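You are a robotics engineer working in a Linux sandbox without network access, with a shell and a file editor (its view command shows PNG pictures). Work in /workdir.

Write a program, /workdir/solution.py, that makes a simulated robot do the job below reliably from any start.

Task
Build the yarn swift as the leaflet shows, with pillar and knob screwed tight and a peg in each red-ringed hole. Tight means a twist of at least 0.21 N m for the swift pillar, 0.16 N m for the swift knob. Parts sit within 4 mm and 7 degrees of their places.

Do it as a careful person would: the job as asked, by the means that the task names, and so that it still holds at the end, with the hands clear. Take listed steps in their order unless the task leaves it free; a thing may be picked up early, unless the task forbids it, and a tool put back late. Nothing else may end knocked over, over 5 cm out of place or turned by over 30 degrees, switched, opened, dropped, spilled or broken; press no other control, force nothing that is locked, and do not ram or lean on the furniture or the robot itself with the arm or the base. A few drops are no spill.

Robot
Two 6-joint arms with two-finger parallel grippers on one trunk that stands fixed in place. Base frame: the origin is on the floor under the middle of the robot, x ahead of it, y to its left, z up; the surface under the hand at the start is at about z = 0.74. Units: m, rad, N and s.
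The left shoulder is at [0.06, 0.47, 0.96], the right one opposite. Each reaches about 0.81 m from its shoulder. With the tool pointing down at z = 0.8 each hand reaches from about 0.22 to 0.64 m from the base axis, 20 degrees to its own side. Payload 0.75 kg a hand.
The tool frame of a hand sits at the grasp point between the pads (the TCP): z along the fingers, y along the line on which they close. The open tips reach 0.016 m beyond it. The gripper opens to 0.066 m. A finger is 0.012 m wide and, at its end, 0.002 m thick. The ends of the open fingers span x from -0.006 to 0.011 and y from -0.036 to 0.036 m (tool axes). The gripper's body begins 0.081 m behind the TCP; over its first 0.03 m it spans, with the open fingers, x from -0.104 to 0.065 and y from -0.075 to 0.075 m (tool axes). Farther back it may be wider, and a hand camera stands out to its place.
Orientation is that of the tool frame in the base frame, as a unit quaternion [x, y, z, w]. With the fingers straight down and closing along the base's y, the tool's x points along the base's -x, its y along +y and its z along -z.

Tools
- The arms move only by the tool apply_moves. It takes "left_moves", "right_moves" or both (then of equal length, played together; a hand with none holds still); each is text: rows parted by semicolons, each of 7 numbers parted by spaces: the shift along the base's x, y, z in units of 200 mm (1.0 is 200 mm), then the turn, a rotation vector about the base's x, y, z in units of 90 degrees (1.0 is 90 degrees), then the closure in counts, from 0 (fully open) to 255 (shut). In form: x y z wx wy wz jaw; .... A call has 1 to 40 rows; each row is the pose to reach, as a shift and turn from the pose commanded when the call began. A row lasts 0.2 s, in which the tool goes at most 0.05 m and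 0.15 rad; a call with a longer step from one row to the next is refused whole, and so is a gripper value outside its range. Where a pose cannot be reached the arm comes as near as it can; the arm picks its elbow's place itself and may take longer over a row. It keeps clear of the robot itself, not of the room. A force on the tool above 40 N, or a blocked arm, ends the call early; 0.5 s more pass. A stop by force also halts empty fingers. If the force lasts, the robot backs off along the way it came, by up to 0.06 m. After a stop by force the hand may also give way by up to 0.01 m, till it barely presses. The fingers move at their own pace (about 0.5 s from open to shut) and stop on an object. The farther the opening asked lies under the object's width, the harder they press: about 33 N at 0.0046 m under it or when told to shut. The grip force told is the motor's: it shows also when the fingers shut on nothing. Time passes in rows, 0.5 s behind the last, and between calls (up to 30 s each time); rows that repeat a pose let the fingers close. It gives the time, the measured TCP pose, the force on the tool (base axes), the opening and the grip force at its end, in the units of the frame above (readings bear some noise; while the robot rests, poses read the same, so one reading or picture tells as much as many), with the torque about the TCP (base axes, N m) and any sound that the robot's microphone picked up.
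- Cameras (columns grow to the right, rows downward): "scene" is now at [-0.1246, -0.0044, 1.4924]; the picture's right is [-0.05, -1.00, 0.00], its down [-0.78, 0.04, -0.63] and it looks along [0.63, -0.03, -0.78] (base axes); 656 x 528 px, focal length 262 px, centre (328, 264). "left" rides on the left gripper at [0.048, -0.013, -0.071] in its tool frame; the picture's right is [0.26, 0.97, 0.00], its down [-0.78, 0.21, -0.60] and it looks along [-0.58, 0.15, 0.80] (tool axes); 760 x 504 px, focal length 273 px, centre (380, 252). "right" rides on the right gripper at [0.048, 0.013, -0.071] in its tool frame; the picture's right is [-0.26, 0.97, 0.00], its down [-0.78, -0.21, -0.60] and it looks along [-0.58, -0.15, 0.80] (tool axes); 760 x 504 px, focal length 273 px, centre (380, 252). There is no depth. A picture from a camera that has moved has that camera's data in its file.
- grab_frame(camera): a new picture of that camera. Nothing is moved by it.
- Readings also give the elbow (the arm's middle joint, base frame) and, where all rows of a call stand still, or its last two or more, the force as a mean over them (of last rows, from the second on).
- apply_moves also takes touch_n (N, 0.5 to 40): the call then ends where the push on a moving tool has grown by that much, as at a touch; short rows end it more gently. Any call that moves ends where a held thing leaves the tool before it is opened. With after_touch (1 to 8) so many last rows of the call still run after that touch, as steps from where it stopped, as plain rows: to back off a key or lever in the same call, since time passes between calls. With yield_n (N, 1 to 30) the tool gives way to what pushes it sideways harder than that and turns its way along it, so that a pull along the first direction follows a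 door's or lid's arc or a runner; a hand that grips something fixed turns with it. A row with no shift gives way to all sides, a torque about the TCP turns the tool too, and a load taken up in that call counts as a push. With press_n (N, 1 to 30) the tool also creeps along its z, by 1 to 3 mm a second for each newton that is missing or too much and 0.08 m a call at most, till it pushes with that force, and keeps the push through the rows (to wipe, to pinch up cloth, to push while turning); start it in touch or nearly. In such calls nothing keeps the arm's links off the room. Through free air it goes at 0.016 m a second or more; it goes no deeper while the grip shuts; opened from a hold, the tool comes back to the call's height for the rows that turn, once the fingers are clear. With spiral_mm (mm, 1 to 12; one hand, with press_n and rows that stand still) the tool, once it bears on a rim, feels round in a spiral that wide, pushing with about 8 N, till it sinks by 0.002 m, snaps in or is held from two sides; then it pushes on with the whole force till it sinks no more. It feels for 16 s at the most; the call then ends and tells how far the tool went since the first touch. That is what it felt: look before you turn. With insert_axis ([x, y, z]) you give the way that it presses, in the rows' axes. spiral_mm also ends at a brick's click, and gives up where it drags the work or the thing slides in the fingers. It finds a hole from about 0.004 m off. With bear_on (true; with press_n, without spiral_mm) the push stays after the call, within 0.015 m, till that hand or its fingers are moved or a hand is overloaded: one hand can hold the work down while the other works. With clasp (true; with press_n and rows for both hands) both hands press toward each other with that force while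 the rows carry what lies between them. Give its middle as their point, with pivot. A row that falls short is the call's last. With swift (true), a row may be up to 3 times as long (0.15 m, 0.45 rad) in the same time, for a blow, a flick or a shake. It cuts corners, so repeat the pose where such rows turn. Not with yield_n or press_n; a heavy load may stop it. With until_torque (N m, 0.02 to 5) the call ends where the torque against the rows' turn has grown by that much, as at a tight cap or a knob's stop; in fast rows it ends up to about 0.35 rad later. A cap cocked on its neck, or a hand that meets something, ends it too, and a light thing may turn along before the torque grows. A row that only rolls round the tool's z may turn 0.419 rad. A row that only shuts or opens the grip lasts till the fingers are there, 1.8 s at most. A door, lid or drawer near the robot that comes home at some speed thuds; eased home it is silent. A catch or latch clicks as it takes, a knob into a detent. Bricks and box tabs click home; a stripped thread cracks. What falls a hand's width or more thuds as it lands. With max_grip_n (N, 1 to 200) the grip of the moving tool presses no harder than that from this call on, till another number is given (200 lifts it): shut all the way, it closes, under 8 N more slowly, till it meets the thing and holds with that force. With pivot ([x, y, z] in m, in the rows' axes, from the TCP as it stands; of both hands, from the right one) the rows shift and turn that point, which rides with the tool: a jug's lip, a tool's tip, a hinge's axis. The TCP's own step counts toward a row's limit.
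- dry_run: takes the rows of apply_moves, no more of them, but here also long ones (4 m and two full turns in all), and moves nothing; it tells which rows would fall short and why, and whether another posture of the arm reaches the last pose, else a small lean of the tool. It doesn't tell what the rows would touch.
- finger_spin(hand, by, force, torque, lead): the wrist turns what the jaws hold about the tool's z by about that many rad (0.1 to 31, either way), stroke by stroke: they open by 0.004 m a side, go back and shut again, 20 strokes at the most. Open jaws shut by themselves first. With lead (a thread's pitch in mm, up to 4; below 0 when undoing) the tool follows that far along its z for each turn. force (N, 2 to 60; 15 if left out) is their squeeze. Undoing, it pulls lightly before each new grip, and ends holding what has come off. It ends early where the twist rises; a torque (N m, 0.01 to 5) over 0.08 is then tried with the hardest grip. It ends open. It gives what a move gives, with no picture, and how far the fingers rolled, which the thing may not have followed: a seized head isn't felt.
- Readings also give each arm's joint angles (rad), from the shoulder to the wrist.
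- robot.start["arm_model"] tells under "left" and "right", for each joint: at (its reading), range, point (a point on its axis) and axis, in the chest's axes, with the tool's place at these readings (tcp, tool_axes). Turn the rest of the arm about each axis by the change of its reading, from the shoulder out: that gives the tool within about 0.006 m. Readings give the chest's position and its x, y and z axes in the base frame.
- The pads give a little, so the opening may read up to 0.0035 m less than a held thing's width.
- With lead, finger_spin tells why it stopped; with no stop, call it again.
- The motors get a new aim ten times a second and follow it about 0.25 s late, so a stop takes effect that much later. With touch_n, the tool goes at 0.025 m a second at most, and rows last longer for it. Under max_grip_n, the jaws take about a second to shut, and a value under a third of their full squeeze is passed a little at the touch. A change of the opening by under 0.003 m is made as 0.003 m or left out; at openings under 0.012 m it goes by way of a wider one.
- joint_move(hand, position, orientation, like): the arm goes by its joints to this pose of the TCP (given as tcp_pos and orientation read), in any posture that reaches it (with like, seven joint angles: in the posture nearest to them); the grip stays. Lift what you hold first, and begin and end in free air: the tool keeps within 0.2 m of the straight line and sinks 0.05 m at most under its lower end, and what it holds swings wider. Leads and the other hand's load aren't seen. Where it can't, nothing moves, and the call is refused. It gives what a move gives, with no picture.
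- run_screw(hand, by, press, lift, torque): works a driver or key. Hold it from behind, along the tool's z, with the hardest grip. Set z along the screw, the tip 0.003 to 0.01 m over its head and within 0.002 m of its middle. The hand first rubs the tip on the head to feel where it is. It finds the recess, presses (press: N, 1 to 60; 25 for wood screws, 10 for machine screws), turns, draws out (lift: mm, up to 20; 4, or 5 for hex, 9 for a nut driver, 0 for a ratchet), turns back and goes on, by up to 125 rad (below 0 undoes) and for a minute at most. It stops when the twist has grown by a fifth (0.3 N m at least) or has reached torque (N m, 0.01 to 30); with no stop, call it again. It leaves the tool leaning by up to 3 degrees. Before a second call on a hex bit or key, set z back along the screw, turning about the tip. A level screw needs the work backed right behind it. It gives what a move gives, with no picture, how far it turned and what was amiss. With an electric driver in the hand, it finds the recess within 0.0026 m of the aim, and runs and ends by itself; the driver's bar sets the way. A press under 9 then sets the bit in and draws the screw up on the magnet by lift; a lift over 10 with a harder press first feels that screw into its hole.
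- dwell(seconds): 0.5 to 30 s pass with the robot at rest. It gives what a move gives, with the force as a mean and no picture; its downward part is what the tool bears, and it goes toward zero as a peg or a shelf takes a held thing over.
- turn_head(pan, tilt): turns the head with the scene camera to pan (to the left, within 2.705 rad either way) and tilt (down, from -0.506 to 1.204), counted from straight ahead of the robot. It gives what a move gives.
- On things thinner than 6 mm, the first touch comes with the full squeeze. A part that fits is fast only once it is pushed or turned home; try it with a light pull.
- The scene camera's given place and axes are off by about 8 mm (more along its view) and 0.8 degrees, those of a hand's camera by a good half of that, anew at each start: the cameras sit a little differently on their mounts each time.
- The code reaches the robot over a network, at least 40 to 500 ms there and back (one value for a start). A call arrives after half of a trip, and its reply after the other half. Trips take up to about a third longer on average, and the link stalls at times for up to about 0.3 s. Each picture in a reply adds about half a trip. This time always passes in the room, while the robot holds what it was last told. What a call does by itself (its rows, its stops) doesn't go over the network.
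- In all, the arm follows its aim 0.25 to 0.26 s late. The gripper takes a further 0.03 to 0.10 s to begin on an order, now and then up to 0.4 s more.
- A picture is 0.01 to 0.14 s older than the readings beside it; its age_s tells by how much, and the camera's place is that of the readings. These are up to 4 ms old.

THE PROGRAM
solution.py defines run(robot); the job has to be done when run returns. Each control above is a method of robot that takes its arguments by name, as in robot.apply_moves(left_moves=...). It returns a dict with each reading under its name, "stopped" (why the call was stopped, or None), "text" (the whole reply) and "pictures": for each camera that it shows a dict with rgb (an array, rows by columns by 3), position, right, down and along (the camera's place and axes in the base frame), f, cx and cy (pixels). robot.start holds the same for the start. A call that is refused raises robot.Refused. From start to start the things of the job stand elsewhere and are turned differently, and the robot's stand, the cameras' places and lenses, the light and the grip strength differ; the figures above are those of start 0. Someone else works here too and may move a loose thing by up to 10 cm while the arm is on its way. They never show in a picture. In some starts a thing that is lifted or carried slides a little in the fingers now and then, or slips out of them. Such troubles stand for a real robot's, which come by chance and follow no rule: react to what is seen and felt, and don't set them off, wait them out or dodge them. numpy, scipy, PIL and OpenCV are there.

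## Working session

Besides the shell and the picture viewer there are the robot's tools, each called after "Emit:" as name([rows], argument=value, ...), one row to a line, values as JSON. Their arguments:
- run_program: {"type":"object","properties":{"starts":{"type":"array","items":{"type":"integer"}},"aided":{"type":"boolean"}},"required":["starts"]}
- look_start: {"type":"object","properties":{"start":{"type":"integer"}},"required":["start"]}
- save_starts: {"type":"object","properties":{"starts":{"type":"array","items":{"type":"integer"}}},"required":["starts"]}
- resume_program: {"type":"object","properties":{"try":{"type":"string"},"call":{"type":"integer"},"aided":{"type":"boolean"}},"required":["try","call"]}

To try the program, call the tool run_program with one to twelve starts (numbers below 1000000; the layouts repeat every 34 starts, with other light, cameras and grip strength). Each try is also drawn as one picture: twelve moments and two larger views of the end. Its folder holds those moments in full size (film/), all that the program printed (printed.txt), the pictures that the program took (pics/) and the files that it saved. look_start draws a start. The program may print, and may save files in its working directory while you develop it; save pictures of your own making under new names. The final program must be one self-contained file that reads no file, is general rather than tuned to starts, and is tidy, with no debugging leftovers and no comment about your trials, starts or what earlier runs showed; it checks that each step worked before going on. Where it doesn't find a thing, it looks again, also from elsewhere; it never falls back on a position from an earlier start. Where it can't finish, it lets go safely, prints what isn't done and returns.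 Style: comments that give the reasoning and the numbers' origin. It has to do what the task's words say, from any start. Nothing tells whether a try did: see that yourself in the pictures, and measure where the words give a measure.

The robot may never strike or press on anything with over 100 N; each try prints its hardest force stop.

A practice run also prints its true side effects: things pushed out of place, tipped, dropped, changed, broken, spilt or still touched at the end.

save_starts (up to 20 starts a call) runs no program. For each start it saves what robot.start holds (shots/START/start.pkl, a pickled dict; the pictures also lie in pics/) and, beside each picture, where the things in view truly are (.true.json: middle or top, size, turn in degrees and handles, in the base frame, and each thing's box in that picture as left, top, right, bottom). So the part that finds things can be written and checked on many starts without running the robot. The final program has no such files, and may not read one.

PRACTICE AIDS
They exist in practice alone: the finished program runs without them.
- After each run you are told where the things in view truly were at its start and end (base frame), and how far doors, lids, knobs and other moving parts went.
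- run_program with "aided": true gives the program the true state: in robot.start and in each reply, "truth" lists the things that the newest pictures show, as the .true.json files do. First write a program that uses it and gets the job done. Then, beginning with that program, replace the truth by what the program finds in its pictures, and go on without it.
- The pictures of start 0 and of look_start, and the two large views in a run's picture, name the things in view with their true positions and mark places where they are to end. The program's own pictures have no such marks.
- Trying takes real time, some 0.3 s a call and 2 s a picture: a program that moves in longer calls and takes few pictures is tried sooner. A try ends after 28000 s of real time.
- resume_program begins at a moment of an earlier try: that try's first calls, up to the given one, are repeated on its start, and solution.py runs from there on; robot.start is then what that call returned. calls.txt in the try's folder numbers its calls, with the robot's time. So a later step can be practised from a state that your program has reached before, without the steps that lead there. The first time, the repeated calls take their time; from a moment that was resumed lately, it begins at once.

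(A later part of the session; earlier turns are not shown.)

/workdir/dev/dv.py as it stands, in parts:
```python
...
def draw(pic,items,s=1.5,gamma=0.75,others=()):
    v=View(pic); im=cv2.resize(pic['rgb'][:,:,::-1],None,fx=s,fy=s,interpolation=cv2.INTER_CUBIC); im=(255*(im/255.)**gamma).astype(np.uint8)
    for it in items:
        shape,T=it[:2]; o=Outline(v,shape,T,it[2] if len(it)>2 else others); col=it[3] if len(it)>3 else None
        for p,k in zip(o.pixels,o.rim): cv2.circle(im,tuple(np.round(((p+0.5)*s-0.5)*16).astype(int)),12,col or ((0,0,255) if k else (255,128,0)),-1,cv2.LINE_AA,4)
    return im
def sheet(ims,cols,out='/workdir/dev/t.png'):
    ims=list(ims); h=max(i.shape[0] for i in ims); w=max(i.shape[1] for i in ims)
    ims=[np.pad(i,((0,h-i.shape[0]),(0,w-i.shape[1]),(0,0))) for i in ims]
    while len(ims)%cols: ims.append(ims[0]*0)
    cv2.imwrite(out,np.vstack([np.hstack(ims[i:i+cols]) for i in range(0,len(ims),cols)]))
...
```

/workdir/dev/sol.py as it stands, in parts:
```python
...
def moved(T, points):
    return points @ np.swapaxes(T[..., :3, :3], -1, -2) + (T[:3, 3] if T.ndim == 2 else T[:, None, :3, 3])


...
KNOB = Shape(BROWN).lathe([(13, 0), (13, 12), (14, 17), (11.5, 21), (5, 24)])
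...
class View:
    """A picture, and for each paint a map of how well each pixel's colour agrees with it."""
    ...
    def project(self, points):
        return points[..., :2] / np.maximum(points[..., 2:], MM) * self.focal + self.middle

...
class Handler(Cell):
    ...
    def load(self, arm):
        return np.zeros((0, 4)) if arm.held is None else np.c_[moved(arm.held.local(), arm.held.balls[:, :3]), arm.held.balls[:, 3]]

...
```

```bash
cd /workdir; cat src/40_arm.py src/45_parts.py
```

```text
# ---------------------------------------------------------------- one arm

FULL_OPENING = 0.066
# The joints are springs (N m per rad) with dry friction, so a joint comes to rest short of its command.
# These figures were read off the force and angle readings; the arm refines the last two as it moves.
STIFFNESS = np.array([70, 185, 165, 43, 68, 7.0])
DEAD_BAND = np.array([5, 13, 7, 2, 3, 4]) * 1e-3
JITTER = np.array([1, 2.5, 3.5, 2, 3.5, 2]) * 1e-3  # stick and slip leave each joint this far off at random
DROOP = np.array([0, -3, -2.5, 0, 0, 0]) * 1e-3  # rad for each N m of the hand's weight
# The true angles differ from their readings by a constant, by some bending, and by a rest that wanders.
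OFFSET_SIGMA = np.array([25, 25, 25, 40, 40, 40]) * 1e-3
BENDING_SIGMA = np.array([1, 3, 4, 8, 8, 1]) * 1e-3
WANDER_SIGMA = np.array([1.5, 1.5, 2, 3, 3, 3]) * 1e-3
# The joints' ranges, cut where the arm would leave the table's room, stretch out straight or fold onto itself.
LOWEST = np.array([-0.9, -1.7, CRANK + 0.15, -3.03, -1.8, -3.03])
HIGHEST = np.array([1.9, 1.21, 2.8, 3.03, 2.17, 3.03])


def joint_torques(side, q, force, point=np.zeros(3)):
    """The torques that a force at a point of the tool puts on the joints."""
    T, twists = forward(side, q)
    return twists.T @ np.r_[force, np.cross(moved(T, point), force)]


class Arm:
    """Moves the true tool, which is neither where it is read to be nor where it is told to go."""

    def __init__(self, robot, belief, name):
        self.robot, self.belief, self.name, self.side = robot, belief, name, 1 if name == "right" else -1
        self.offset, self.bending, self.wander = map(belief.reserve, (OFFSET_SIGMA, BENDING_SIGMA, WANDER_SIGMA))
        self.reading = self.held = None
        self.note(robot.start)
        self.command, self.closure = self.reading, 0
        mount = inv(forward(self.side, self.reading)[0]) @ camera_pose(robot.start["pictures"][name])
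        self.camera = Frame(self, mount, spread(4.5, 0.3))  # the task's figures for the mount
        # For each joint, its lead = bias + droop * weight + dead band * direction, as a small Kalman filter.
        self.leads = np.c_[np.zeros(6), DROOP, DEAD_BAND]
        self.lead_doubt = np.array([np.diag([0.005, 0.002, 0.4 * band]) ** 2 for band in DEAD_BAND])

    def note(self, reply):
        """Takes in new readings. The joints are read in steps of 1.5 mrad; the tool's place is finer."""
        self.reply = reply
        self.width, self.torque = reply[self.name + "_width"], np.array(reply[self.name + "_torque"])
        q = np.delete(reply[self.name + "_joint angles"], 2)
        T, twists = forward(self.side, q)
        told = pose(reply[self.name + "_tcp_pos"], Rotation.from_quat(reply[self.name + "_orientation"]).as_rotvec())
        sigma = spread(0.15, 0.07)
        rows = adjoint(pose(-T[:3, 3])) @ twists / sigma[:, None]
        q = q + np.linalg.solve(rows.T @ rows + np.eye(6) / 0.0007 ** 2, rows.T @ (step_between(T, told) / sigma))
        if self.reading is not None:
            kept = np.exp(-norm(q - self.reading) / 1.5)
            self.belief.x[self.wander] *= kept
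            self.belief.P[self.wander] *= kept
            self.belief.P[:, self.wander] *= kept
            self.belief.P[self.wander, self.wander] += np.diag(WANDER_SIGMA ** 2 * (1 - kept ** 2))
        self.reading, self.weight = q, self.weight_at(q)

    def load_at(self, q):
        if self.held is None:
            return np.zeros(6)
        return joint_torques(self.side, q, -self.held.weight * Z, moved(self.held.local(), self.held.shape.centre))

    def weight_at(self, q):
        return joint_torques(self.side, q, -11 * Z, -0.12 * Z) + self.load_at(q)

    def error(self, weight):
        x = self.belief.x
        return x[self.offset] + x[self.wander] + x[self.bending] * weight

    def angles(self):
        return self.reading + self.error(self.weight)

    def pose(self):
        return forward(self.side, self.angles())[0]

    def twists(self):
        joints, twists = forward(self.side, self.angles())[1], np.zeros((6, len(self.belief.x)))
        twists[:, self.offset] = twists[:, self.wander] = joints
        twists[:, self.bending] = joints * self.weight
        return twists

    def strain(self, q):
        """A cost for each posture: it grows near a joint's end and near a straight wrist, and is infinite there."""
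        told = q - self.error(self.weight)
        room = np.minimum(told - LOWEST, HIGHEST - told) / [0.1, 0.04, 0.1, 0.2, 0.08, 0.15]
        room = np.concatenate([room, abs(told[..., 4:5]) / 0.2], -1)
        return np.where(room.min(-1) > 1, np.sum(ramp(room, 3, 1) ** 2, -1), np.inf)

    def jump(self, q):
        """Goes by the joints through free air; unlike rows, this sets the command anew."""
        q = np.clip(q - self.error(self.weight_at(q)), LOWEST, HIGHEST)
        T = forward(self.side, q)[0]
        self.note(self.robot.joint_move(hand=self.name, position=T[:3, 3].tolist(), like=np.insert(q, 2, 0).tolist(),
                                        orientation=Rotation.from_matrix(T[:3, :3]).as_quat().tolist()))
        self.command = q
        self.check_arrival()

    def check_arrival(self):
        if self.reply["stopped"] or "out of reach" in self.reply["text"]:
            # The motors then hold the arm where it is.
            self.command = self.reading + self.leads[:, 0] + self.leads[:, 1] * self.weight
            raise Trouble(f"the {self.name} arm did not get there: {self.reply['stopped'] or 'out of reach'}")

    def play(self, commands):
        """Sends the commands as rows, with more rows between those that lie too far apart."""
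        rows, last = [], self.command
        for q in np.clip(commands, LOWEST, HIGHEST):
            step = step_between(forward(self.side, last)[0], forward(self.side, q)[0])
            turn = abs(q - last)[5] / 0.4 if abs(q - last)[:5].max() < 1e-9 else abs(q - last).sum() / 0.14
            rows += list(np.linspace(last, q, 2 + int(max(norm(step[:3]) / 0.046, turn)))[1:])
            last = q
        for first in range(0, len(rows), 40):
            start, part = forward(self.side, self.command)[0], rows[first:first + 40]
            steps = [step_between(start, forward(self.side, q)[0]) / np.repeat([0.2, np.pi / 2], 3) for q in part]
            text = "; ".join(" ".join(f"{value:.6f}" for value in step) + f" {self.closure}" for step in steps)
            self.note(self.robot.apply_moves(**{self.name + "_moves": text}))
            self.command = part[-1]
            self.check_arrival()

    def follow(self, path, push=np.zeros(3), learn=True):
        """Goes through true joint angles, a row for each, with every joint told ahead by its lead.

        With a push (N), the joints are told further by what their springs need to exert it at the tool."""
        path = np.vstack([self.angles(), path])
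        commands, directions = [], np.zeros(6)
        for k, q in enumerate(path[1:], 1):
            # A joint that has next to no way to go is told the middle of its dead band, and so stays put.
            way = path[min(k + 2, len(path) - 1)] - path[max(k - 3, 0)]
            directions = np.where(abs(way) > 0.0008, np.sign(way), directions)
            weight = self.weight_at(q)
            terms = np.c_[np.ones(6), weight, directions]
            sag = (joint_torques(self.side, q, push) - self.load_at(q)) / STIFFNESS
            commands.append(q - self.error(weight) + np.sum(self.leads * terms, 1) + sag)
        self.play(commands + commands[-1:] * 2)
        for joint in np.flatnonzero(directions * learn):
            doubt, row = self.lead_doubt[joint], terms[joint]
            doubt[0, 0] += 0.001 ** 2 + 0.003 ** 2 * min(1, norm(path[-1] - path[0]))
            gain = doubt @ row / (row @ doubt @ row + JITTER[joint] ** 2)
            miss = self.command[joint] - self.reading[joint] - self.leads[joint] @ row - sag[joint]
            self.leads[joint] += gain * np.clip(miss, -0.02, 0.02)
            doubt -= np.outer(gain, row @ doubt)

    def angles_for(self, poses):
        return near_angles(self.side, np.reshape(poses, (-1, 4, 4)), self.angles())

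    def slide(self, T, pace=0.012, **options):
        """Goes straight to a pose nearby, by so many metres a row at most, and slows down before it."""
        start = self.pose()
        step = step_between(start, T)
        count = 1 + int(1.5 * max(norm(step[:3]), norm(step[3:]) / 10) / pace)
        shares = np.sin(np.linspace(0, np.pi / 2, count + 1)[1:])
        back = pose(-start[:3, 3]) @ start
        self.follow(self.angles_for([pose(start[:3, 3] + s * step[:3], s * step[3:]) @ back for s in shares]), **options)

    def miss(self, T, point=np.zeros(3)):
        """How far a point of the tool is from where the pose T would have it, and the turn that is lacking."""
        return step_between(self.pose() @ pose(point), T @ pose(point))

    def settle(self, T, point=np.zeros(3), within=0.4 * MM, tries=5):
        """Corrects until the point is sideways within the distance; height and lean matter less."""
        for _ in range(tries):
            miss = self.miss(T, point)
            if norm(miss[:2]) < within and abs(miss[2]) < 3 * within and norm(miss[3:]) < 30 * within:
                return
            self.slide(T)

    def press(self, force):
        self.follow([self.angles()], -force * Z, learn=False)

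    def roll(self, angle):
        """Turns the last joint alone, clockwise as the hand sees it."""
        self.play([self.command + np.eye(6)[5] * self.side * angle] * 2)

    def twist(self, readings=0):
        """The clockwise torque on the last joint, its friction included: as last read, or the mean of new readings."""
        torques = [self.robot.dwell(seconds=0.5)[self.name + "_torque"] for _ in range(readings)] or [self.torque]
        return -np.mean(torques, 0) @ forward(self.side, self.reading)[0][:3, 2]

    def grip(self, width):
        self.closure = int(np.clip(round(255 * (1 - width / FULL_OPENING)), 0, 255))
        self.play([self.command] * 3)


# ---------------------------------------------------------------- the parts and how they can be held

TIP = np.array([3.4, 0, 14.7])  # the middle of a finger's end, in the tool's axes (mm)


@dataclass(eq=False)
class Grip:
    tool: np.ndarray  # the tool's pose in the part's axes
    width: float
    cost: float


def grip(point, in_tool, lean, width, cost=0.0):
    """The grip that has a point of the part at a given place between the fingers (mm, degrees)."""
    return Grip(tool_pose(np.array(point) * MM, 0, lean * DEG) @ pose(-np.array(in_tool) * MM), width * MM, cost)


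def bar_grips(width):
    """Beside the notch, so that the fingers clear the bar that crosses there. Leaning gives a longer reach."""
    return [grip((along, 0, 7), TIP, lean, width, cost)
            for along, lean, cost in ((31, 0, 0), (-33, 0, 0.2), (31, -25, 0.5), (-33, 20, 0.4), (-33, 40, 0.8))]


def flat_grips(width, height, leans):
    """For a low round part, with the fingers' lower corners at the given height."""
    return [grip((0, 0, height + abs(5 * np.sin(lean * DEG))), TIP * [lean != 0, 1, 1], lean, width, abs(lean) / 50)
            for lean in leans]


def lying(height, tilt):
    return pose(Z * height * MM) @ turned(Y, tilt * DEG)


class Thing(Frame):
    """A part with its weight (N), its grips, the poses it can rest in, and the turns that leave it looking alike."""

    def __init__(self, room, name, shape, symmetry, weight=0.0, grips=(), rests=()):
        super().__init__(room, np.eye(4), np.ones(6))
        self.name, self.shape, self.balls, self.weight, self.grips = name, shape, shape.balls(), weight, grips
        self.rests, self.round = [np.eye(4), *rests], symmetry > 2
        self.spins = np.array([turned(Z, k * 2 * np.pi / symmetry) for k in range(symmetry)])
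        self.known = False

    def middle(self):
        return moved(self.pose(), self.shape.centre)

    def root(self):
        """The thing itself, or the one at the bottom of those that it is built onto."""
        return self.parent.root() if isinstance(self.parent, Thing) else self


def make_things(room):
    # The pillar lies on its side. A grip at 45 degrees or so to its axis can hold it both lying and standing.
    pillar_grips = [grip((0, 0, 27), (0, 0, 9), 0, 30)] + [
        grip((0, 0, 24), (3, 0, 8), lean, 30, cost) for lean, cost in ((25, 0.3), (55, 0.5), (-42, 0.5), (90, 0), (-90, 0), (-65, 0.3))]
    peg_grips = [grip((0, 0, 52), (3, 0, 8), lean, 15, cost) for lean, cost in ((40, 0), (55, 0.2), (-40, 0.3), (90, 0), (-90, 0))]
    return [Thing(room, "studded foot", STUDDED_FOOT, 2, 1.1, bar_grips(36)),
            Thing(room, "cross foot", CROSS_FOOT, 2, 1.1, bar_grips(36)),
            Thing(room, "pillar", PILLAR, 24, 0.35, pillar_grips, [lying(15, 88.8)]),
            Thing(room, "bearing ring", RING, 24, 0.1, flat_grips(34, 2, (0, 20, 40))),
            Thing(room, "lower arm", LOWER_BAR, 2, 1.0, bar_grips(30)),
            Thing(room, "upper arm", UPPER_BAR, 2, 1.0, bar_grips(30)),
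            Thing(room, "knob", KNOB, 24, 0.1, flat_grips(26, 6, (0, 20, 40))),
            Thing(room, "peg block", BLOCK, 2),
            Thing(room, "leaflet", LEAFLET, 2),
            *(Thing(room, f"peg {number}", PEG, 24, 0.1, peg_grips, [lying(6, 88)]) for number in (1, 2, 3, 4))]
```

```bash
cd /workdir; cat src/50_cell.py src/60_plan.py src/70_skills.py src/75_fit.py
```

```text
# ---------------------------------------------------------------- the workplace

ON_TABLE = spread((0, 0, 0.2), (0.1, 0.1, 0))  # how truly a thing lies on the table


class Cell:
    """The robot, the things, and the pictures that keep track of them."""

    def __init__(self, robot):
        self.robot, self.belief = robot, Belief()
        self.room = Room(self.belief)
        self.left, self.right = self.arms = [Arm(robot, self.belief, name) for name in ("left", "right")]
        self.things = make_things(self.room)
        (self.foot, self.cross, self.pillar, self.ring, self.lower, self.upper, self.knob,
         self.block, self.leaflet, *self.pegs) = self.things
        for arm in self.arms:
            self.find_fingers(arm, View(robot.start["pictures"][arm.name]))

    def find_fingers(self, arm, view):
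        """Where the fingers appear tells how the camera sits on the hand."""
        T, _, covariance = self.belief.expect(arm, arm.camera)
        match = match_shape(view, fingers_shape(arm.width), T, covariance, [])
        found = match is not None and match.support > 0.8
        if found:
            self.belief.absorb(arm, arm.camera, match)
        return found

    def match(self, view, camera, thing):
        """A bar is matched together with the one that crosses it, as their ends are often out of view."""
        back, shape, members = inv(camera.pose()), thing.shape, [thing]
        for mate in (self.cross, self.upper):
            if mate.parent is thing:
                shape, members = shape.joined(mate.shape, mate.local()), [thing, mate]
        others = [(other.shape, back @ other.pose(), MM) for other in self.things if other.known and other not in members]
        others += [(fingers_shape(arm.width), back @ arm.pose(), 0.7 * MM) for arm in self.arms if arm.camera is camera]
        T, _, covariance = self.belief.expect(thing, camera)
        return match_shape(view, shape, T, covariance, others)

    def confirm(self, view, camera, thing):
        """True if the picture shows the thing about where it is believed to be, which is then refined."""
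        match = self.match(view, camera, thing)
        if match is None:
            return None
        good = match.support > 0.62 and match.weakest > 0.5 and (match.colour > 0.5 or thing is self.ring) and match.surprise < 5
        if good:
            self.belief.absorb(thing, camera, match)
        return good

    def confirm_moved(self, view, camera, thing):
        """The same for a thing that may have slid in the fingers, or been nudged along with what it rides on."""
        before = self.belief.P.copy()
        if thing.parent in self.arms:
            thing.loosen(spread((6, 0.5, 6), (4, 12, 4)))
        else:
            thing.root().loosen(spread((5, 5, 0), (0, 0, 5)))
        good = self.confirm(view, camera, thing)
        if not good:
            self.belief.P = before
        return good

    def look(self, arm, *wanted):
        """Refines all things near the hand in a new picture. True if it shows those that are wanted."""
        view = View(self.robot.grab_frame(camera=arm.name)["pictures"][arm.name])
        eye = arm.camera.pose()[:3, 3]
        sizes = {thing: thing.shape.radius / norm(thing.middle() - eye) for thing in self.things
                 if thing.known and thing is not self.leaflet and norm(thing.middle() - eye) < 0.4}
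        seen = {thing: self.confirm(view, arm.camera, thing) for thing in sorted(sizes, key=sizes.get, reverse=True)}
        return all([seen.get(thing) or self.confirm_moved(view, arm.camera, thing) for thing in wanted])

    def require(self, arm, *wanted):
        if not self.look(arm, *wanted):
            raise Trouble(f"the {arm.name} camera does not show the {' and the '.join(t.name for t in wanted)} as expected")

    def obstacles(self, *left_out):
        return [(t.shape, t.pose()) for t in self.things if t.known and t not in left_out]


# ---------------------------------------------------------------- planning moves

SPARE = 0.016  # the fingers open by this much more than a part is wide
FAR = 0.04  # gaps are measured up to this size


def gaps_to(obstacles, points, radii):
    """For each row of balls, the smallest gap between them and the obstacles."""
    gaps = np.full(len(points), FAR)
    lows = points[..., 2] - radii
    for shape, T in obstacles:
        corners = moved(T, np.vstack(shape.corners))
        rows, balls = np.nonzero(lows < corners[:, 2].max() + FAR)
        near = norm(points[rows, balls] - moved(T, shape.centre), axis=1) < shape.radius + radii[balls] + FAR
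        rows, balls = rows[near], balls[near]
        np.minimum.at(gaps, rows, shape.distance(moved(inv(T), points[rows, balls])) - radii[balls])
    return gaps


def clearance(arm, q, opening, obstacles, load=np.zeros((0, 4))):
    """For each posture, the smallest gap that hand, forearm and load (balls in the tool's axes) leave."""
    T, elbow = linkage(arm.side, q)
    balls = np.vstack([hand_balls(arm.side, opening), load])
    wrist = moved(T, -HAND_LENGTH * Z[None])
    points = np.concatenate([moved(T, balls[:, :3]), wrist + np.c_[[0.2, 0.4, 0.6]] * (elbow[:, None] - wrist)], 1)
    radii = np.r_[balls[:, 3], [0.045] * 3]
    # The fingers' ends may come down to the table. The robot keeps its hands 47 mm from the edge of its platform
    # and 125 mm from the arm's column, as dry_run tells.
    table = points[..., 2] - radii - TABLE + np.where(radii > 0, 0, 6 * MM)
    platform = np.hypot(np.maximum(points[..., 0] - 0.18, 0), np.maximum(points[..., 2] - 0.76, 0)) - radii - 0.048
    column = norm(points[:, :-3, :2] - shoulder(arm.side)[:2], axis=2) - radii[:-3] - 0.125
    return np.min([gaps_to(obstacles, points, radii), table.min(1), platform.min(1), column.min(1)], 0)


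def best_posture(arm, tools, opening, obstacles, lift=0.06):
    """The cost of the best of the tool poses, and its joint angles; the hand comes straight down onto it."""
    q = backward(arm.side, tools).reshape(-1, 6)
    tools = np.tile(tools, (2, 1, 1))
    # Fingers that close aslant would roll a lying part away.
    cost = arm.strain(q) + 0.05 * abs(q[:, 3:]).sum(1) + np.where(abs(tools[:, 2, 1]) < 0.2, 3 * abs(tools[:, 2, 1]), np.inf)
    q, tools, cost = (values[np.isfinite(cost)] for values in (q, tools, cost))
    if not len(q):
        return np.inf, None
    path = np.array([q] + [near_angles(arm.side, raised(tools, share * lift), q) for share in (0.4, 1)])
    gap = clearance(arm, path.reshape(-1, 6), opening, obstacles).reshape(3, -1).min(0)
    cost += arm.strain(path[1:]).max(0) + np.where(gap > 1.5 * MM, 4 * MM / np.maximum(gap, MM), np.inf)
    return cost.min(), q[cost.argmin()]


def hold_cost(arm, thing, hold, T, obstacles):
    return hold.cost + best_posture(arm, T @ thing.spins @ hold.tool, hold.width + SPARE, obstacles)[0]


def free_route(arm, goal, obstacles, load):
    """Joint angles to pass through on the way to the goal: as few as keep hand and load clear of everything."""
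    start = arm.angles()

    def vias(q):
        T = forward(arm.side, q)[0]
        inward = unit((shoulder(arm.side) - T[:3, 3]) * [1, 1, 0])
        poses = np.array([pose(pull * inward + max(0, height - T[2, 3]) * Z) @ T
                          for height in (0.88, 0.94, 1.0, 1.06) for pull in (0, 0.05, 0.11)])
        options = near_angles(arm.side, poses, q)
        return [[]] + [[via] for via in options[((options > LOWEST) & (options < HIGHEST)).all(1)] if norm(via - q) > 0.05]

    def sampled(corners):
        return np.vstack([np.linspace(a, b, 2 + int(abs(b - a).max() / 0.04)) for a, b in zip(corners, corners[1:])])

    ends = clearance(arm, np.array([start, goal]), arm.width, obstacles, load)
    routes = [np.array([start, *first, *last, goal]) for first in vias(start) for last in vias(goal)]
    best, widest = None, -np.inf
    for route in sorted(routes, key=lambda r: norm(np.diff(r[:, :3], axis=0), axis=1).sum() + 0.1 * len(r)):
        path = sampled(route)
        # The gap is to grow from what it is at the two ends to 3 cm, as the joints sag and cut corners.
        from_ends = norm(path[:, None] - route[[0, -1]], axis=2)
        wanted = np.minimum(0.03, (ends + 0.1 * from_ends).min(1) - 2 * MM)
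        spare = (clearance(arm, path, arm.width, obstacles, load) - wanted).min()
        if spare > widest:
            best, widest = route, spare
        if spare > 0:
            break
    if widest < -0.015:
        raise Trouble(f"there is no clear way for the {arm.name} arm")
    return best[1:]


def plan_carry(arms, thing, goal_costs, obstacles, spots):
    """The first stage of the cheapest way to bring a thing to its goal, setting it down twice at most.

    goal_costs has the cost of each arm and grip at the goal. Gives the arm, the grip and the spot, if any."""
    holds = [(arm, hold) for arm in arms for hold in thing.grips]
    first = np.array([hold_cost(arm, thing, hold, thing.pose(), obstacles) for arm, hold in holds])
    last = np.array([goal_costs.get(pair, np.inf) for pair in holds])
    best = ((first + last).min(), holds[(first + last).argmin()], None)
    if best[0] > 4 and len(spots):
        costs = np.array([[extra + hold_cost(arm, thing, hold, T, obstacles) for arm, hold in holds] for T, extra in spots])
        there, onward = first + costs, (costs + last).min(1)
        onward = np.minimum(onward, (costs + (costs + onward[:, None]).min(0)).min(1) + 3)
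        total = there + onward[:, None] + 3
        spot, pair = np.unravel_index(total.argmin(), total.shape)
        best = min(best, (total.min(), holds[pair], spots[spot][0]), key=lambda option: option[0])
    if not np.isfinite(best[0]):
        raise Trouble(f"no hand can take the {thing.name} where it has to go")
    return *best[1], best[2]


# ---------------------------------------------------------------- handling one part

class Handler(Cell):
    """Takes parts, carries them and sets them down."""

    def load(self, arm):
        return np.zeros((0, 4)) if arm.held is None else np.c_[moved(arm.held.local(), arm.held.balls[:, :3]), arm.held.balls[:, 3]]

    def travel(self, arm, goal):
        for via in free_route(arm, goal, self.obstacles(arm.held), self.load(arm)):
            # Short stages keep joint_move on the line that was checked.
            for q in np.linspace(arm.angles(), via, 2 + int(abs(via - arm.angles())[:5].max() / 1.2))[1:]:
                arm.jump(q)

    def park(self, arm):
        """Off to its own side, clear of the other arm and of the head's view."""
        home = backward(arm.side, tool_pose((0.36, -0.58 * arm.side, 1.03))[None])[0, 0]
        if norm(arm.angles() - home) > 0.3:
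            self.travel(arm, home)

    def hover(self, arm, q, height):
        """Brings the hand to a height above the pose that it has at these joint angles."""
        self.park(self.arms[arm is self.left])
        self.travel(arm, near_angles(arm.side, raised(forward(arm.side, q)[0], height)[None], q)[0])

    def take(self, arm, thing, hold):
        opening = hold.width + SPARE
        _, q = best_posture(arm, thing.pose() @ thing.spins @ hold.tool, opening, self.obstacles(thing))
        tool = inv(thing.pose()) @ forward(arm.side, q)[0]
        arm.grip(opening)
        self.hover(arm, q, 0.06)
        for height in (0.025, 0):
            if not self.look(arm, thing):
                raise Trouble(f"the {thing.name} is not where it was")
            arm.slide(raised(thing.pose() @ tool, height))
        arm.settle(thing.pose() @ tool, within=MM, tries=2)
        arm.grip(0)
        # The pads give, and the fingers taper, so the opening reads up to 3.5 mm less than the part's width.
        if not -4 * MM < arm.width - hold.width < 2.5 * MM:
            raise Trouble(f"the fingers shut to {arm.width / MM:.0f} mm on the {thing.name}")
        arm.held = thing
        thing.hand_over(arm)
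        thing.loosen(spread((1, 2, 1), (1.5, 2, 3)))
        thing.pin(moved(tool, TIP * MM), Y, 0, 0.4 * MM)
        arm.slide(raised(arm.pose(), 0.05))
        if not self.look(arm, thing):
            raise Trouble(f"the {thing.name} is not seen in the fingers")

    def bring(self, arm, T, height, roll=None):
        """Carries the held thing to a height above the pose T, turned as suits the arm. Gives that turn."""
        thing = arm.held
        _, q = best_posture(arm, T @ thing.spins @ inv(thing.local()), arm.width + SPARE, self.obstacles(thing), height)
        if q is None:
            raise Trouble(f"the {thing.name} cannot be brought there as it is held")
        if roll is not None:
            q[5] = roll
        spin = inv(T) @ forward(arm.side, q)[0] @ thing.local()
        if thing.round:
            spin = turned(Z, heading(spin[:3, 0]))
        self.hover(arm, q, height)
        return spin

    def let_go(self, arm):
        arm.held = None
        arm.grip(arm.width + SPARE)
        arm.slide(raised(arm.pose(), 0.06), 0.02)

    def put_down(self, arm, T):
        thing = arm.held
        spin = self.bring(arm, T, 0.05)
        self.look(arm, thing)
        tool = T @ spin @ inv(thing.local())
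        arm.slide(raised(tool, 0.008))
        arm.slide(raised(tool, -MM), 0.004, learn=False)
        thing.put(self.room, T, ON_TABLE + spread((3, 3, 0), (0, 0, 3)))
        self.let_go(arm)
        if not self.look(arm, thing):
            raise Trouble(f"the {thing.name} is not where it was put down")

    def spots(self, thing):
        """Free places on the table where the thing could be set down, each with a cost."""
        random = np.random.default_rng(0)
        places = random.uniform((0.30, -0.6, TABLE), (0.65, 0.6, TABLE), (300, 3))
        poses = np.array([pose(place, Z * random.uniform(0, 2 * np.pi)) @ thing.rests[k % len(thing.rests)]
                          for k, place in enumerate(places)])
        gaps = gaps_to(self.obstacles(thing), moved(poses, thing.balls[:, :3]), thing.balls[:, 3])
        return [(T, 0) for T in poses[gaps > 0.03][:80]]

    def fetch(self, thing, goal_costs):
        """Gets the thing into a hand and a grip that suit its goal, by way of the table if need be."""
        for _ in range(3):
            arm, hold, spot = plan_carry(self.arms, thing, goal_costs, self.obstacles(thing), self.spots(thing))
            self.take(arm, thing, hold)
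            if spot is None:
                return arm
            self.put_down(arm, spot)
        raise Trouble(f"the {thing.name} could not be got into a fitting grip")

    def goal_costs(self, thing, T):
        return {(arm, hold): hold_cost(arm, thing, hold, T, self.obstacles(thing)) for arm in self.arms for hold in thing.grips}




# ---------------------------------------------------------------- joining parts

PITCH = 1.25 * MM  # of both threads, from how far the pillar sinks in a turn
ROLL_END = 2.8  # a stroke of the last joint runs from minus to plus this angle
PLAY = spread((0.3, 0.3, 0.2), (0.5, 0.5, 0.7))  # how truly a fitted part sits


class Fitter(Handler):
    """Puts parts onto and into each other."""

    def line_up(self, arm, base, place, entry, roll=None):
        """Brings the held part just above where it starts to enter the base, that far above its place on it.

        Gives the tool's pose for each height of the part above that place, as it is believed at the time."""
        thing = arm.held
        spin = self.bring(arm, base.pose() @ place, entry + 0.04, roll)

        def tool(height):
            return raised(base.pose() @ place @ spin, height) @ inv(thing.local())

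        for height in (entry + 0.009, entry + 0.003):
            self.require(arm, thing, self.foot if base is self.pillar else base)
            arm.slide(tool(height))
        arm.settle(tool(entry + 0.003), thing.local()[:3, 3])
        return tool

    def sink(self, arm, tool, height):
        """Lowers the held part to a height, but never by more than 8 mm past what stops it. Gives the height reached."""
        point = arm.held.local()[:3, 3]
        now = -arm.miss(tool(0), point)[2]
        while now > height + 1.5 * MM:
            before = now
            arm.slide(tool(max(height - 2 * MM, now - 0.008)), 0.004, learn=False)
            now = -arm.miss(tool(0), point)[2]
            if before - now < MM:
                break
        return now

    def work_in(self, arm, tool, height):
        """Lowers the held part, and circles it under a light push where it catches. Gives the height reached."""
        now = self.sink(arm, tool, height)
        for radius in (1.5 * MM, 2.5 * MM, 3.5 * MM):
            if now < height + 1.5 * MM:
                break
            circling = [pose(radius * min(1, (16 - k) / 4) * turned(Z, k * np.pi / 5)[:3, 0]) for k in range(17)]
            arm.follow(arm.angles_for(circling @ tool(now - 0.004)), learn=False)
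            now = self.sink(arm, tool, height)
        return now

    def regrip(self, arm, thing, level):
        """Takes a part that is on its thread anew, with the last joint turned back and its axis on the part's.

        Gives the torque that the joint's own friction shows."""
        arm.press(0)
        arm.grip(0.046)
        arm.roll(-ROLL_END - 0.1 - arm.side * arm.reading[5])
        arm.roll(0.1)
        idle = arm.twist(3)
        self.require(arm, thing.root(), thing)
        # The pads lie a little off the joint's axis, toward the camera.
        T = tool_pose(moved(thing.pose(), level * Z), heading(-arm.pose()[:3, 0])) @ pose(-MM * X)
        arm.slide(T)
        arm.settle(T, within=0.8 * MM, tries=3)
        arm.grip(0)
        return idle

    def run_down(self, arm, height, idle):
        """One stroke, in short steps where the seat may be near. True if the twist rose."""
        arm.press(8)
        while arm.side * arm.reading[5] < ROLL_END - 0.1:
            step = min(np.clip((height - 0.9 * MM) / PITCH * 2 * np.pi, 0.25, 1.4), ROLL_END - arm.side * arm.reading[5])
            arm.roll(step)
            height -= step / (2 * np.pi) * PITCH
            if arm.twist() > idle + 0.14:
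                return True
        return False
```

```bash
cd /workdir; for f in dev/hook.py dev/ex.py dev/prof.py dev/t17.py dev/dv.py dev/ed.py dev/build.py dev/tile.py solution.py; do echo "#### $f"; cat $f; done
```

```text
#### dev/hook.py
"""development wrappers: logging, overlays, truth"""
from dv import *
import sol,os
class Rec:
    def __init__(s,robot):
        s.r=robot; s.start=robot.start; s.Refused=robot.Refused; s.n=0; s.truth=robot.start.get('truth'); s.log=[]; s.clock=0; s.pic=None
    def __getattr__(s,name):
        if name.startswith('__') or name=='r': raise AttributeError(name)
        f=getattr(s.r,name)
        def call(**kw):
            s.n+=1; out=f(**kw); s.log.append((name,kw,out))
            if out.get('truth'): s.truth=out['truth']
            if name=='grab_frame': s.pic=out['pictures'][kw['camera']]
            s.clock=out.get('clock',s.clock)
            extra={k:v for k,v in out.items() if not(k.startswith('left_') or k.startswith('right_') or k in('text','pictures','truth','clock','chest position','chest axes','head pan, tilt','stopped','arm_model','taken') or 'allow a turn' in k)}
            if extra or out.get('stopped'): print('   !! call',s.n,name,out.get('stopped'),extra)
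            return out
        return call
    def save(s): pickle.dump((s.start,s.log),open('rec.pkl','wb'))
    def __getstate__(s): return {}
VERBOSE=True
SHORT=lambda t:{'studded foot':'foot','bearing ring':'ring','peg block':'block'}.get(t.name,t.name.replace('peg ','p').split()[0])
def spy(C):
    match,confirm,look=C.match,C.confirm,C.look
    def match_(self,view,camera,thing,*a,**k):
        m=match(self,view,camera,thing,*a,**k); self._m=m; self._e=self.belief.expect(thing,camera)[0]; return m
    def confirm_(self,view,camera,thing,*a,**k):
        ok=confirm(self,view,camera,thing,*a,**k); m=self._m
        if m is not None:
            d=np.linalg.norm((m.T[:3,3]-self._e[:3,3]))*1000
            self.__dict__.setdefault('_seen',[]).append((thing,m,ok,d))
        return ok
    def look_(self,arm,*a,**k):
        self._seen=[]; out=look(self,arm,*a,**k); report(self,arm); return out
    C.match,C.confirm,C.look=match_,confirm_,look_
def report(self,arm):
    r=self.robot
    if VERBOSE: print('   look',r.n,arm.name[0],' | '.join('%s%s %d/%d/%d z%.1f d%.1f'%('' if ok else '**',SHORT(t),m.support*100,m.weakest*100,m.colour*100,m.surprise,d) for t,m,ok,d in self._seen))
    back=inv(arm.camera.pose()); F=(fingers_shape(arm.width),back@arm.pose(),.7e-3)
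    oth=lambda t:[(o.shape,back@o.pose(),MM) for o in self.things if o.known and o is not t]+[F]
    im=draw(r.pic,[(t.shape,m.T,oth(t),None if ok else (0,255,255)) for t,m,ok,d in self._seen],1.25)
    os.makedirs('ov',exist_ok=True); cv2.imwrite('ov/%03d.jpg'%r.n,im,[cv2.IMWRITE_JPEG_QUALITY,90])
def from_truth(cell,truth,sig=2,only=None):
    pegs=iter(cell.pegs)
    for t in truth:
        c=np.array(t['centre']); yaw=t['yaw']*DEG; n=t['name']; T=pose([c[0],c[1],TABLE],Z*yaw)
        th={'studded swift foot':cell.foot,'cross foot':cell.cross,'bearing ring':cell.ring,'swift knob':cell.knob,'swift pillar':cell.pillar,'peg block':cell.block,'leaflet':cell.leaflet}.get(n)
        if n=='swift arm': th=cell.lower if t['tilt']<90 else cell.upper
        if n=='yarn peg': th=next(pegs); T=raised(T,.004)
        if n=='swift pillar' and t['tilt']>45: T=T@pose([.0445,0,0],Z*np.pi)@cell.pillar.rests[1]
        if th is None or (only and th is not only): continue
        th.put(cell.room,T,ON_TABLE+spread((sig,sig,0),(0,0,1))+(spread(0,(1,1,0)) if n=='yarn peg' else 0)); th.known=True
def tell(cell,*names):
    for t in cell.robot.truth:
        if any(n in t['name'] for n in names): print('   truth',t['name'],t['centre'],t['yaw'],t['tilt'],t['foot_top_z'])
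def where(t):
    T=t.pose(); return '%s at %s yaw %.1f tilt %.1f'%(t.name,np.round(T[:3,3]*1000,1),heading(T[:3,0])/DEG,np.arccos(min(1,T[2,2]))/DEG)
def state(arm,T=None,tag='',point=np.zeros(3)):
    m=arm.miss(T,point)*1000 if T is not None else None
    print(tag,arm.name[0],'#%d t=%.0f'%(arm.robot.n,arm.robot.clock),'tcp',np.round(arm.pose()[:3,3]*1000,1),'miss',None if m is None else np.round(m,1),'lead',np.round((arm.command-arm.reading)*1000),'F',arm.reply[arm.name+'_wrist_force'],'T',arm.reply[arm.name+'_torque'],'w',arm.width)
def checkpoint(cell,name):
    pickle.dump(cell,open('/workdir/dev/cp_%s.pkl'%name,'wb')); print('== checkpoint',name,'after call',cell.robot.n); 
sol.CROSSED_FEET=None
def restore(robot,name):
    cell=pickle.load(open('/workdir/dev/cp_%s.pkl'%name,'rb')); cell.robot=robot
    for t,n in zip(cell.things,make_things(Room(Belief()))): t.shape,t.balls,t.grips,t.rests=n.shape,n.balls,n.grips,n.rests
    for a in cell.arms: a.robot=robot
    return cell

def trace(C,*names):
    for n in names:
        def wrap(f,n=n):
            def g(self,*a,**k):
                def show(v):
                    if isinstance(v,(Thing,Arm)): return v.name
                    if isinstance(v,Grip): return 'grip(lean %.0f at %s)'%(np.arctan2(v.tool[0,2],-v.tool[2,2])/DEG,np.round(v.tool[:3,3]*1000))
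                    if isinstance(v,np.ndarray) and v.shape==(4,4): return 'T%s z%s'%(np.round(v[:3,3]*1000),np.round(v[:3,2],1))
                    return '' if isinstance(v,(dict,list)) or callable(v) else str(v)
                print('>> %s #%d t=%.0f'%(n,self.robot.n,self.robot.clock),' '.join(show(v) for v in a)); return f(self,*a,**k)
            return g
        setattr(C,n,wrap(getattr(C,n)))
def relsd(c,f,b):
    T,rows=c.belief.relative(f,b); return np.sqrt(np.diag(rows@c.belief.P@rows.T))*1000
#### dev/ex.py
from hook import *
spy(Cell); trace(Handler,'take','put_down','bring')
def fetch(c,t,goal):
    for _ in range(3):
        try: return c.fetch(t,goal())
        except Trouble as e:
            print('TROUBLE',e)
            for a in c.arms: c.park(a)
            c.robot.grab_frame(camera='scene'); from_truth(c,c.robot.truth,only=t)
def start(robot):
    c=Fitter(robot); L,R=c.arms
    from_truth(c,robot.truth)
    for a in c.arms: c.park(a)
    for a,views in((R,[([.42,-.42,.93],0,0),([.40,-.08,.90],20,15)]),(L,[([.40,.1,.92],-90,0),([.40,.3,.95],0,0)])):
        for p,yaw,lean in views:
            c.travel(a,a.angles_for(tool_pose(p,yaw*DEG,lean*DEG))[0]); c.look(a)
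        c.park(a)
    return c
def seat(c,t,base,place,entry,sigma):
    a=fetch(c,t,lambda:c.goal_costs(t,base.pose()@place))
    tool=c.line_up(a,base,place,entry); P=t.local()[:3,3]; state(a,tool(entry+.003),'near',P)
    print('sunk to',c.sink(a,tool,0)); state(a,tool(0),'down',P)
    t.put(base,place,sigma); c.foot.loosen(spread((1,1,0),(0,0,1))); c.let_go(a); c.look(a,t)
def screw(c,a,p,base,place,entry,thread,level,n=14):
    robot=c.robot
    def tr(): robot.grab_frame(camera='scene'); tell(c,p.name,'studded')
    tool=c.line_up(a,base,place,entry,roll=-2.8*a.side); P=p.local()[:3,3]; state(a,tool(entry+.003),'near',P)
    h=c.sink(a,tool,thread); state(a,tool(0),'down',P); idle=.05; tr()
    for stroke in range(8):
        rose=c.run_down(a,h,idle); state(a,None,'rolled %s %.2f'%(rose,a.twist())); tr()
        if stroke==0: h=-a.miss(tool(0),P)[2]; a.held=None
        else: h-=.001
        c.foot.loosen(spread((2,2,0),(0,0,4))); p.put(base,raised(place,h),spread((.4,.4,1),(.5,.5,.1)))
        if rose and a.side*a.reading[5]<2.2: break
        idle=c.regrip(a,p,level); h=p.local()[2,3]-place[2,3]; state(a,None,'regrip idle %.3f h %.2f'%(idle,h*1000))
        if rose: break
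    a.press(10)
    for k in range(n):
        a.roll(.04); state(a,None,'  tight %.2f %.2f'%(a.twist(),a.twist(3))); tr()
    a.press(0); c.let_go(a); c.look(a,p); print(where(p),p.local()[2,3]*1000)
def slip_on(c,t,base,place,entry,sigma=PLAY):
    a=fetch(c,t,lambda:c.goal_costs(t,base.pose()@place))
    tool=c.line_up(a,base,place,entry); P=t.local()[:3,3]; state(a,tool(entry+.003),'near',P)
    print('sunk to',c.sink(a,tool,0)); state(a,tool(0),'down',P)
    print('worked to',c.work_in(a,tool,0)); state(a,tool(0),'down',P)
    c.foot.loosen(spread((1,1,0),(0,0,1))); c.look(a,t); state(a,tool(0),'looked',P); a.press(0)
    t.put(base,place,sigma+spread((0,0,2),0)); c.let_go(a); c.look(a,t); print(where(t),t.local()[:3,3]*1000); tell(c,t.name.split()[-1],'studded')
#### dev/prof.py
"""fit profile parameters of a shape to pictures"""
from dv import *
def cost_one(view,shape,T,others):
    cov=np.diag(spread(1,1)**2)
    m=fit_edges(view,shape,T,[2],T,cov,others)
    o=Outline(view,shape,m.T,others); off,w,col=find_edges(view,o,3)
    mm=abs(off)*norm(moved(m.T,o.points),axis=1)/view.focal*1000
    r=np.where(w>0,mm**2/(mm**2+.3**2),1)
    return np.average(r,weights=o.plain),m.T
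def optimise(make,x0,cases,steps=(.4,.2,.1)):
    x=np.array(x0,float); Ts=[c[1] for c in cases]
    def f(x):
        s=make(x); r=[cost_one(c[0],s,T,c[2]) for c,T in zip(cases,Ts)]; return np.mean([a for a,b in r]),[b for a,b in r]
    best,Ts=f(x); best,Ts=f(x); print('start',best)
    for st in steps:
        for rep in range(2):
            for k in range(len(x)):
                for sg in (1,-1):
                    ok=False
                    for _ in range(6):
                        y=x.copy(); y[k]+=sg*st; c,T2=f(y)
                        if c<best-1e-4: best,x,Ts,ok=c,y,T2,True
                        else: break
                    if ok: break
        print(st,round(best,4),x)
    return x,Ts
#### dev/t17.py
from prof import *
from hook import *
start,log=pickle.load(open('/workdir/runs/019_start5/rec.pkl','rb'))
c=pickle.load(open('/workdir/dev/cp_e.pkl','rb')); a=c.left
cam=a.camera.local(); cases=[]; pics=[]
last=None
for name,kw,r in log:
    if name!='grab_frame': last=r; continue
    pic=r['pictures']['left']; v=View(pic); w=last['left_width']
    F=(fingers_shape(w),inv(cam),.7e-3)
    T=inv(cam)@inv(tool_pose(Z*.036))
    m=match_shape(v,PILLAR,T,np.diag(spread(3,2)**2),[F]); print(w,m.support,m.colour)
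    if m.support>.6: cases.append((v,m.T,[F])); pics.append(pic)
def make(x): return Shape(BROWN).lathe([(15,0),(15,34),(11,40),(16,x[0]),(16,50)]).lathe([(4,50),(4,x[1]),(x[2],x[1]+1),(x[2],x[3]),(x[4],x[5])],BRASS)
x,Ts=optimise(make,[46,78,3,87.5,2,89],cases)
sheet([draw(p,[(make(x),T,c[2])],4,.6)[140*4:470*4,290*4:450*4] for p,T,c in list(zip(pics,Ts,cases))[:3]],3)
#### dev/dv.py
import sys,pickle,time; sys.path.insert(0,'/workdir/dev')
from sol import *
np.set_printoptions(precision=2,suppress=True,linewidth=200)
def draw(pic,items,s=1.5,gamma=0.75,others=()):
    v=View(pic); im=cv2.resize(pic['rgb'][:,:,::-1],None,fx=s,fy=s,interpolation=cv2.INTER_CUBIC); im=(255*(im/255.)**gamma).astype(np.uint8)
    for it in items:
        shape,T=it[:2]; o=Outline(v,shape,T,it[2] if len(it)>2 else others); col=it[3] if len(it)>3 else None
        for p,k in zip(o.pixels,o.rim): cv2.circle(im,tuple(np.round(((p+0.5)*s-0.5)*16).astype(int)),12,col or ((0,0,255) if k else (255,128,0)),-1,cv2.LINE_AA,4)
    return im
def sheet(ims,cols,out='/workdir/dev/t.png'):
    ims=list(ims); h=max(i.shape[0] for i in ims); w=max(i.shape[1] for i in ims)
    ims=[np.pad(i,((0,h-i.shape[0]),(0,w-i.shape[1]),(0,0))) for i in ims]
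    while len(ims)%cols: ims.append(ims[0]*0)
    cv2.imwrite(out,np.vstack([np.hstack(ims[i:i+cols]) for i in range(0,len(ims),cols)]))
SIDE={'left':-1,'right':1}
def Q(rd,h): return np.delete(np.array(rd[h+'_joint angles']),2)
#### dev/ed.py
def sub(f,a,b,n=1):
    f=f if f.startswith('/') else __import__('glob').glob('/workdir/src/%s*'%f)[0]
    s=open(f).read(); assert a in s,(f,a); open(f,'w').write(s.replace(a,b) if n==0 else s.replace(a,b,n))
def between(f,a,b,new):
    f=f if f.startswith('/') else __import__('glob').glob('/workdir/src/%s*'%f)[0]
    s=open(f).read(); i=s.index(a); j=s.index(b,i) if b else len(s); open(f,'w').write(s[:i]+new+s[j:])
#### dev/build.py
import glob,sys
src=''.join(open(f).read() for f in sorted(glob.glob('/workdir/src/*.py')))
open('/workdir/dev/sol.py','w').write(src)
#### dev/tile.py
import sys,cv2,numpy as np
# usage: tile.py out cols scale files...
out,cols,sc=sys.argv[1],int(sys.argv[2]),float(sys.argv[3])
ims=[]
for f in sys.argv[4:]:
    im=cv2.imread(f); im=cv2.resize(im,(int(760*sc),int(504*sc)),interpolation=cv2.INTER_AREA if sc<1 else cv2.INTER_CUBIC)
    cv2.putText(im,f.split('/')[-1],(5,18),0,0.6,(0,0,255),2); ims.append(im)
while len(ims)%cols: ims.append(ims[0]*0)
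cv2.imwrite(out,np.vstack([np.hstack(ims[i:i+cols]) for i in range(0,len(ims),cols)]))
#### solution.py
import sys; sys.path.insert(0,'/workdir/dev')
from ex import *
def run(robot):
    robot=Rec(robot); robot.n=372
    try: go(robot)
    finally: robot.save()
def go(robot):
    c=restore(robot,'j'); a=c.left; out=[]
    def snap(t): 
        c.look(a); out.append((t.name,robot.pic,inv(a.camera.pose())@t.pose(),inv(a.camera.local()),a.width,[(o.name,inv(a.camera.pose())@o.pose()) for o in c.things if o.known and o is not t])); pickle.dump(out,open('snaps.pkl','wb'))
    k=c.knob; a.grip(.066)
    for lean,h in ((0,.02),(25,.012),(45,.012)):
        G=grip((0,0,14),(3,0,14.7+h*1000),lean,50)
        cost,q=best_posture(a,k.pose()@k.spins@G.tool,.066,c.obstacles()); print(lean,cost)
        if q is None: continue
        c.hover(a,q,.06); a.slide(forward(a.side,q)[0]); snap(k); a.slide(raised(a.pose(),.06))
    p=c.pegs[0]; G=p.grips[0]; opening=.031
    _,q=best_posture(a,p.pose()@p.spins@G.tool,opening,c.obstacles(p)); tool=inv(p.pose())@forward(a.side,q)[0]
    a.grip(opening); c.hover(a,q,.06); snap(p); a.slide(raised(p.pose()@tool,.025)); snap(p); a.slide(p.pose()@tool); snap(p)
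    a.grip(0); print('width',a.width); a.held=p; p.hand_over(a); p.loosen(spread((1, 2, 1), (1.5, 2, 3))); snap(p)
    for _ in range(3): a.slide(raised(a.pose(),.012),learn=False); state(a,None,'up'); snap(p); tell(c,'peg')
    c.travel(a,a.angles_for(pose([-.03,.1,.03])@a.pose())[0]); snap(p)
```

```bash
cd /workdir/dev; export OMP_NUM_THREADS=1; python3 build.py; cat > t18.py <<'E'
from prof import *
S=pickle.load(open('/workdir/runs/025_start5/snaps.pkl','rb'))
def crop(pic,shape,T,oth,s=6,r=70,dr=True):
    v=View(pic); c=v.project(moved(T,shape.centre))
    im=draw(pic,[(shape,T,oth)] if dr else [],s,.6); im=np.pad(im,((r*s,r*s),(r*s,r*s),(0,0)))
    x,y=(c*s).astype(int)+r*s
    return im[y-r*s:y+r*s,x-r*s:x+r*s]
if __name__=='__main__':
    ims=[]
    for name,pic,T,cam,w,oth in S[:3]:
        ims.append(crop(pic,KNOB,T,[],s=6,r=55,dr=False))
    sheet(ims,3)
E
python3 t18.py
```

```text
(no output)
```

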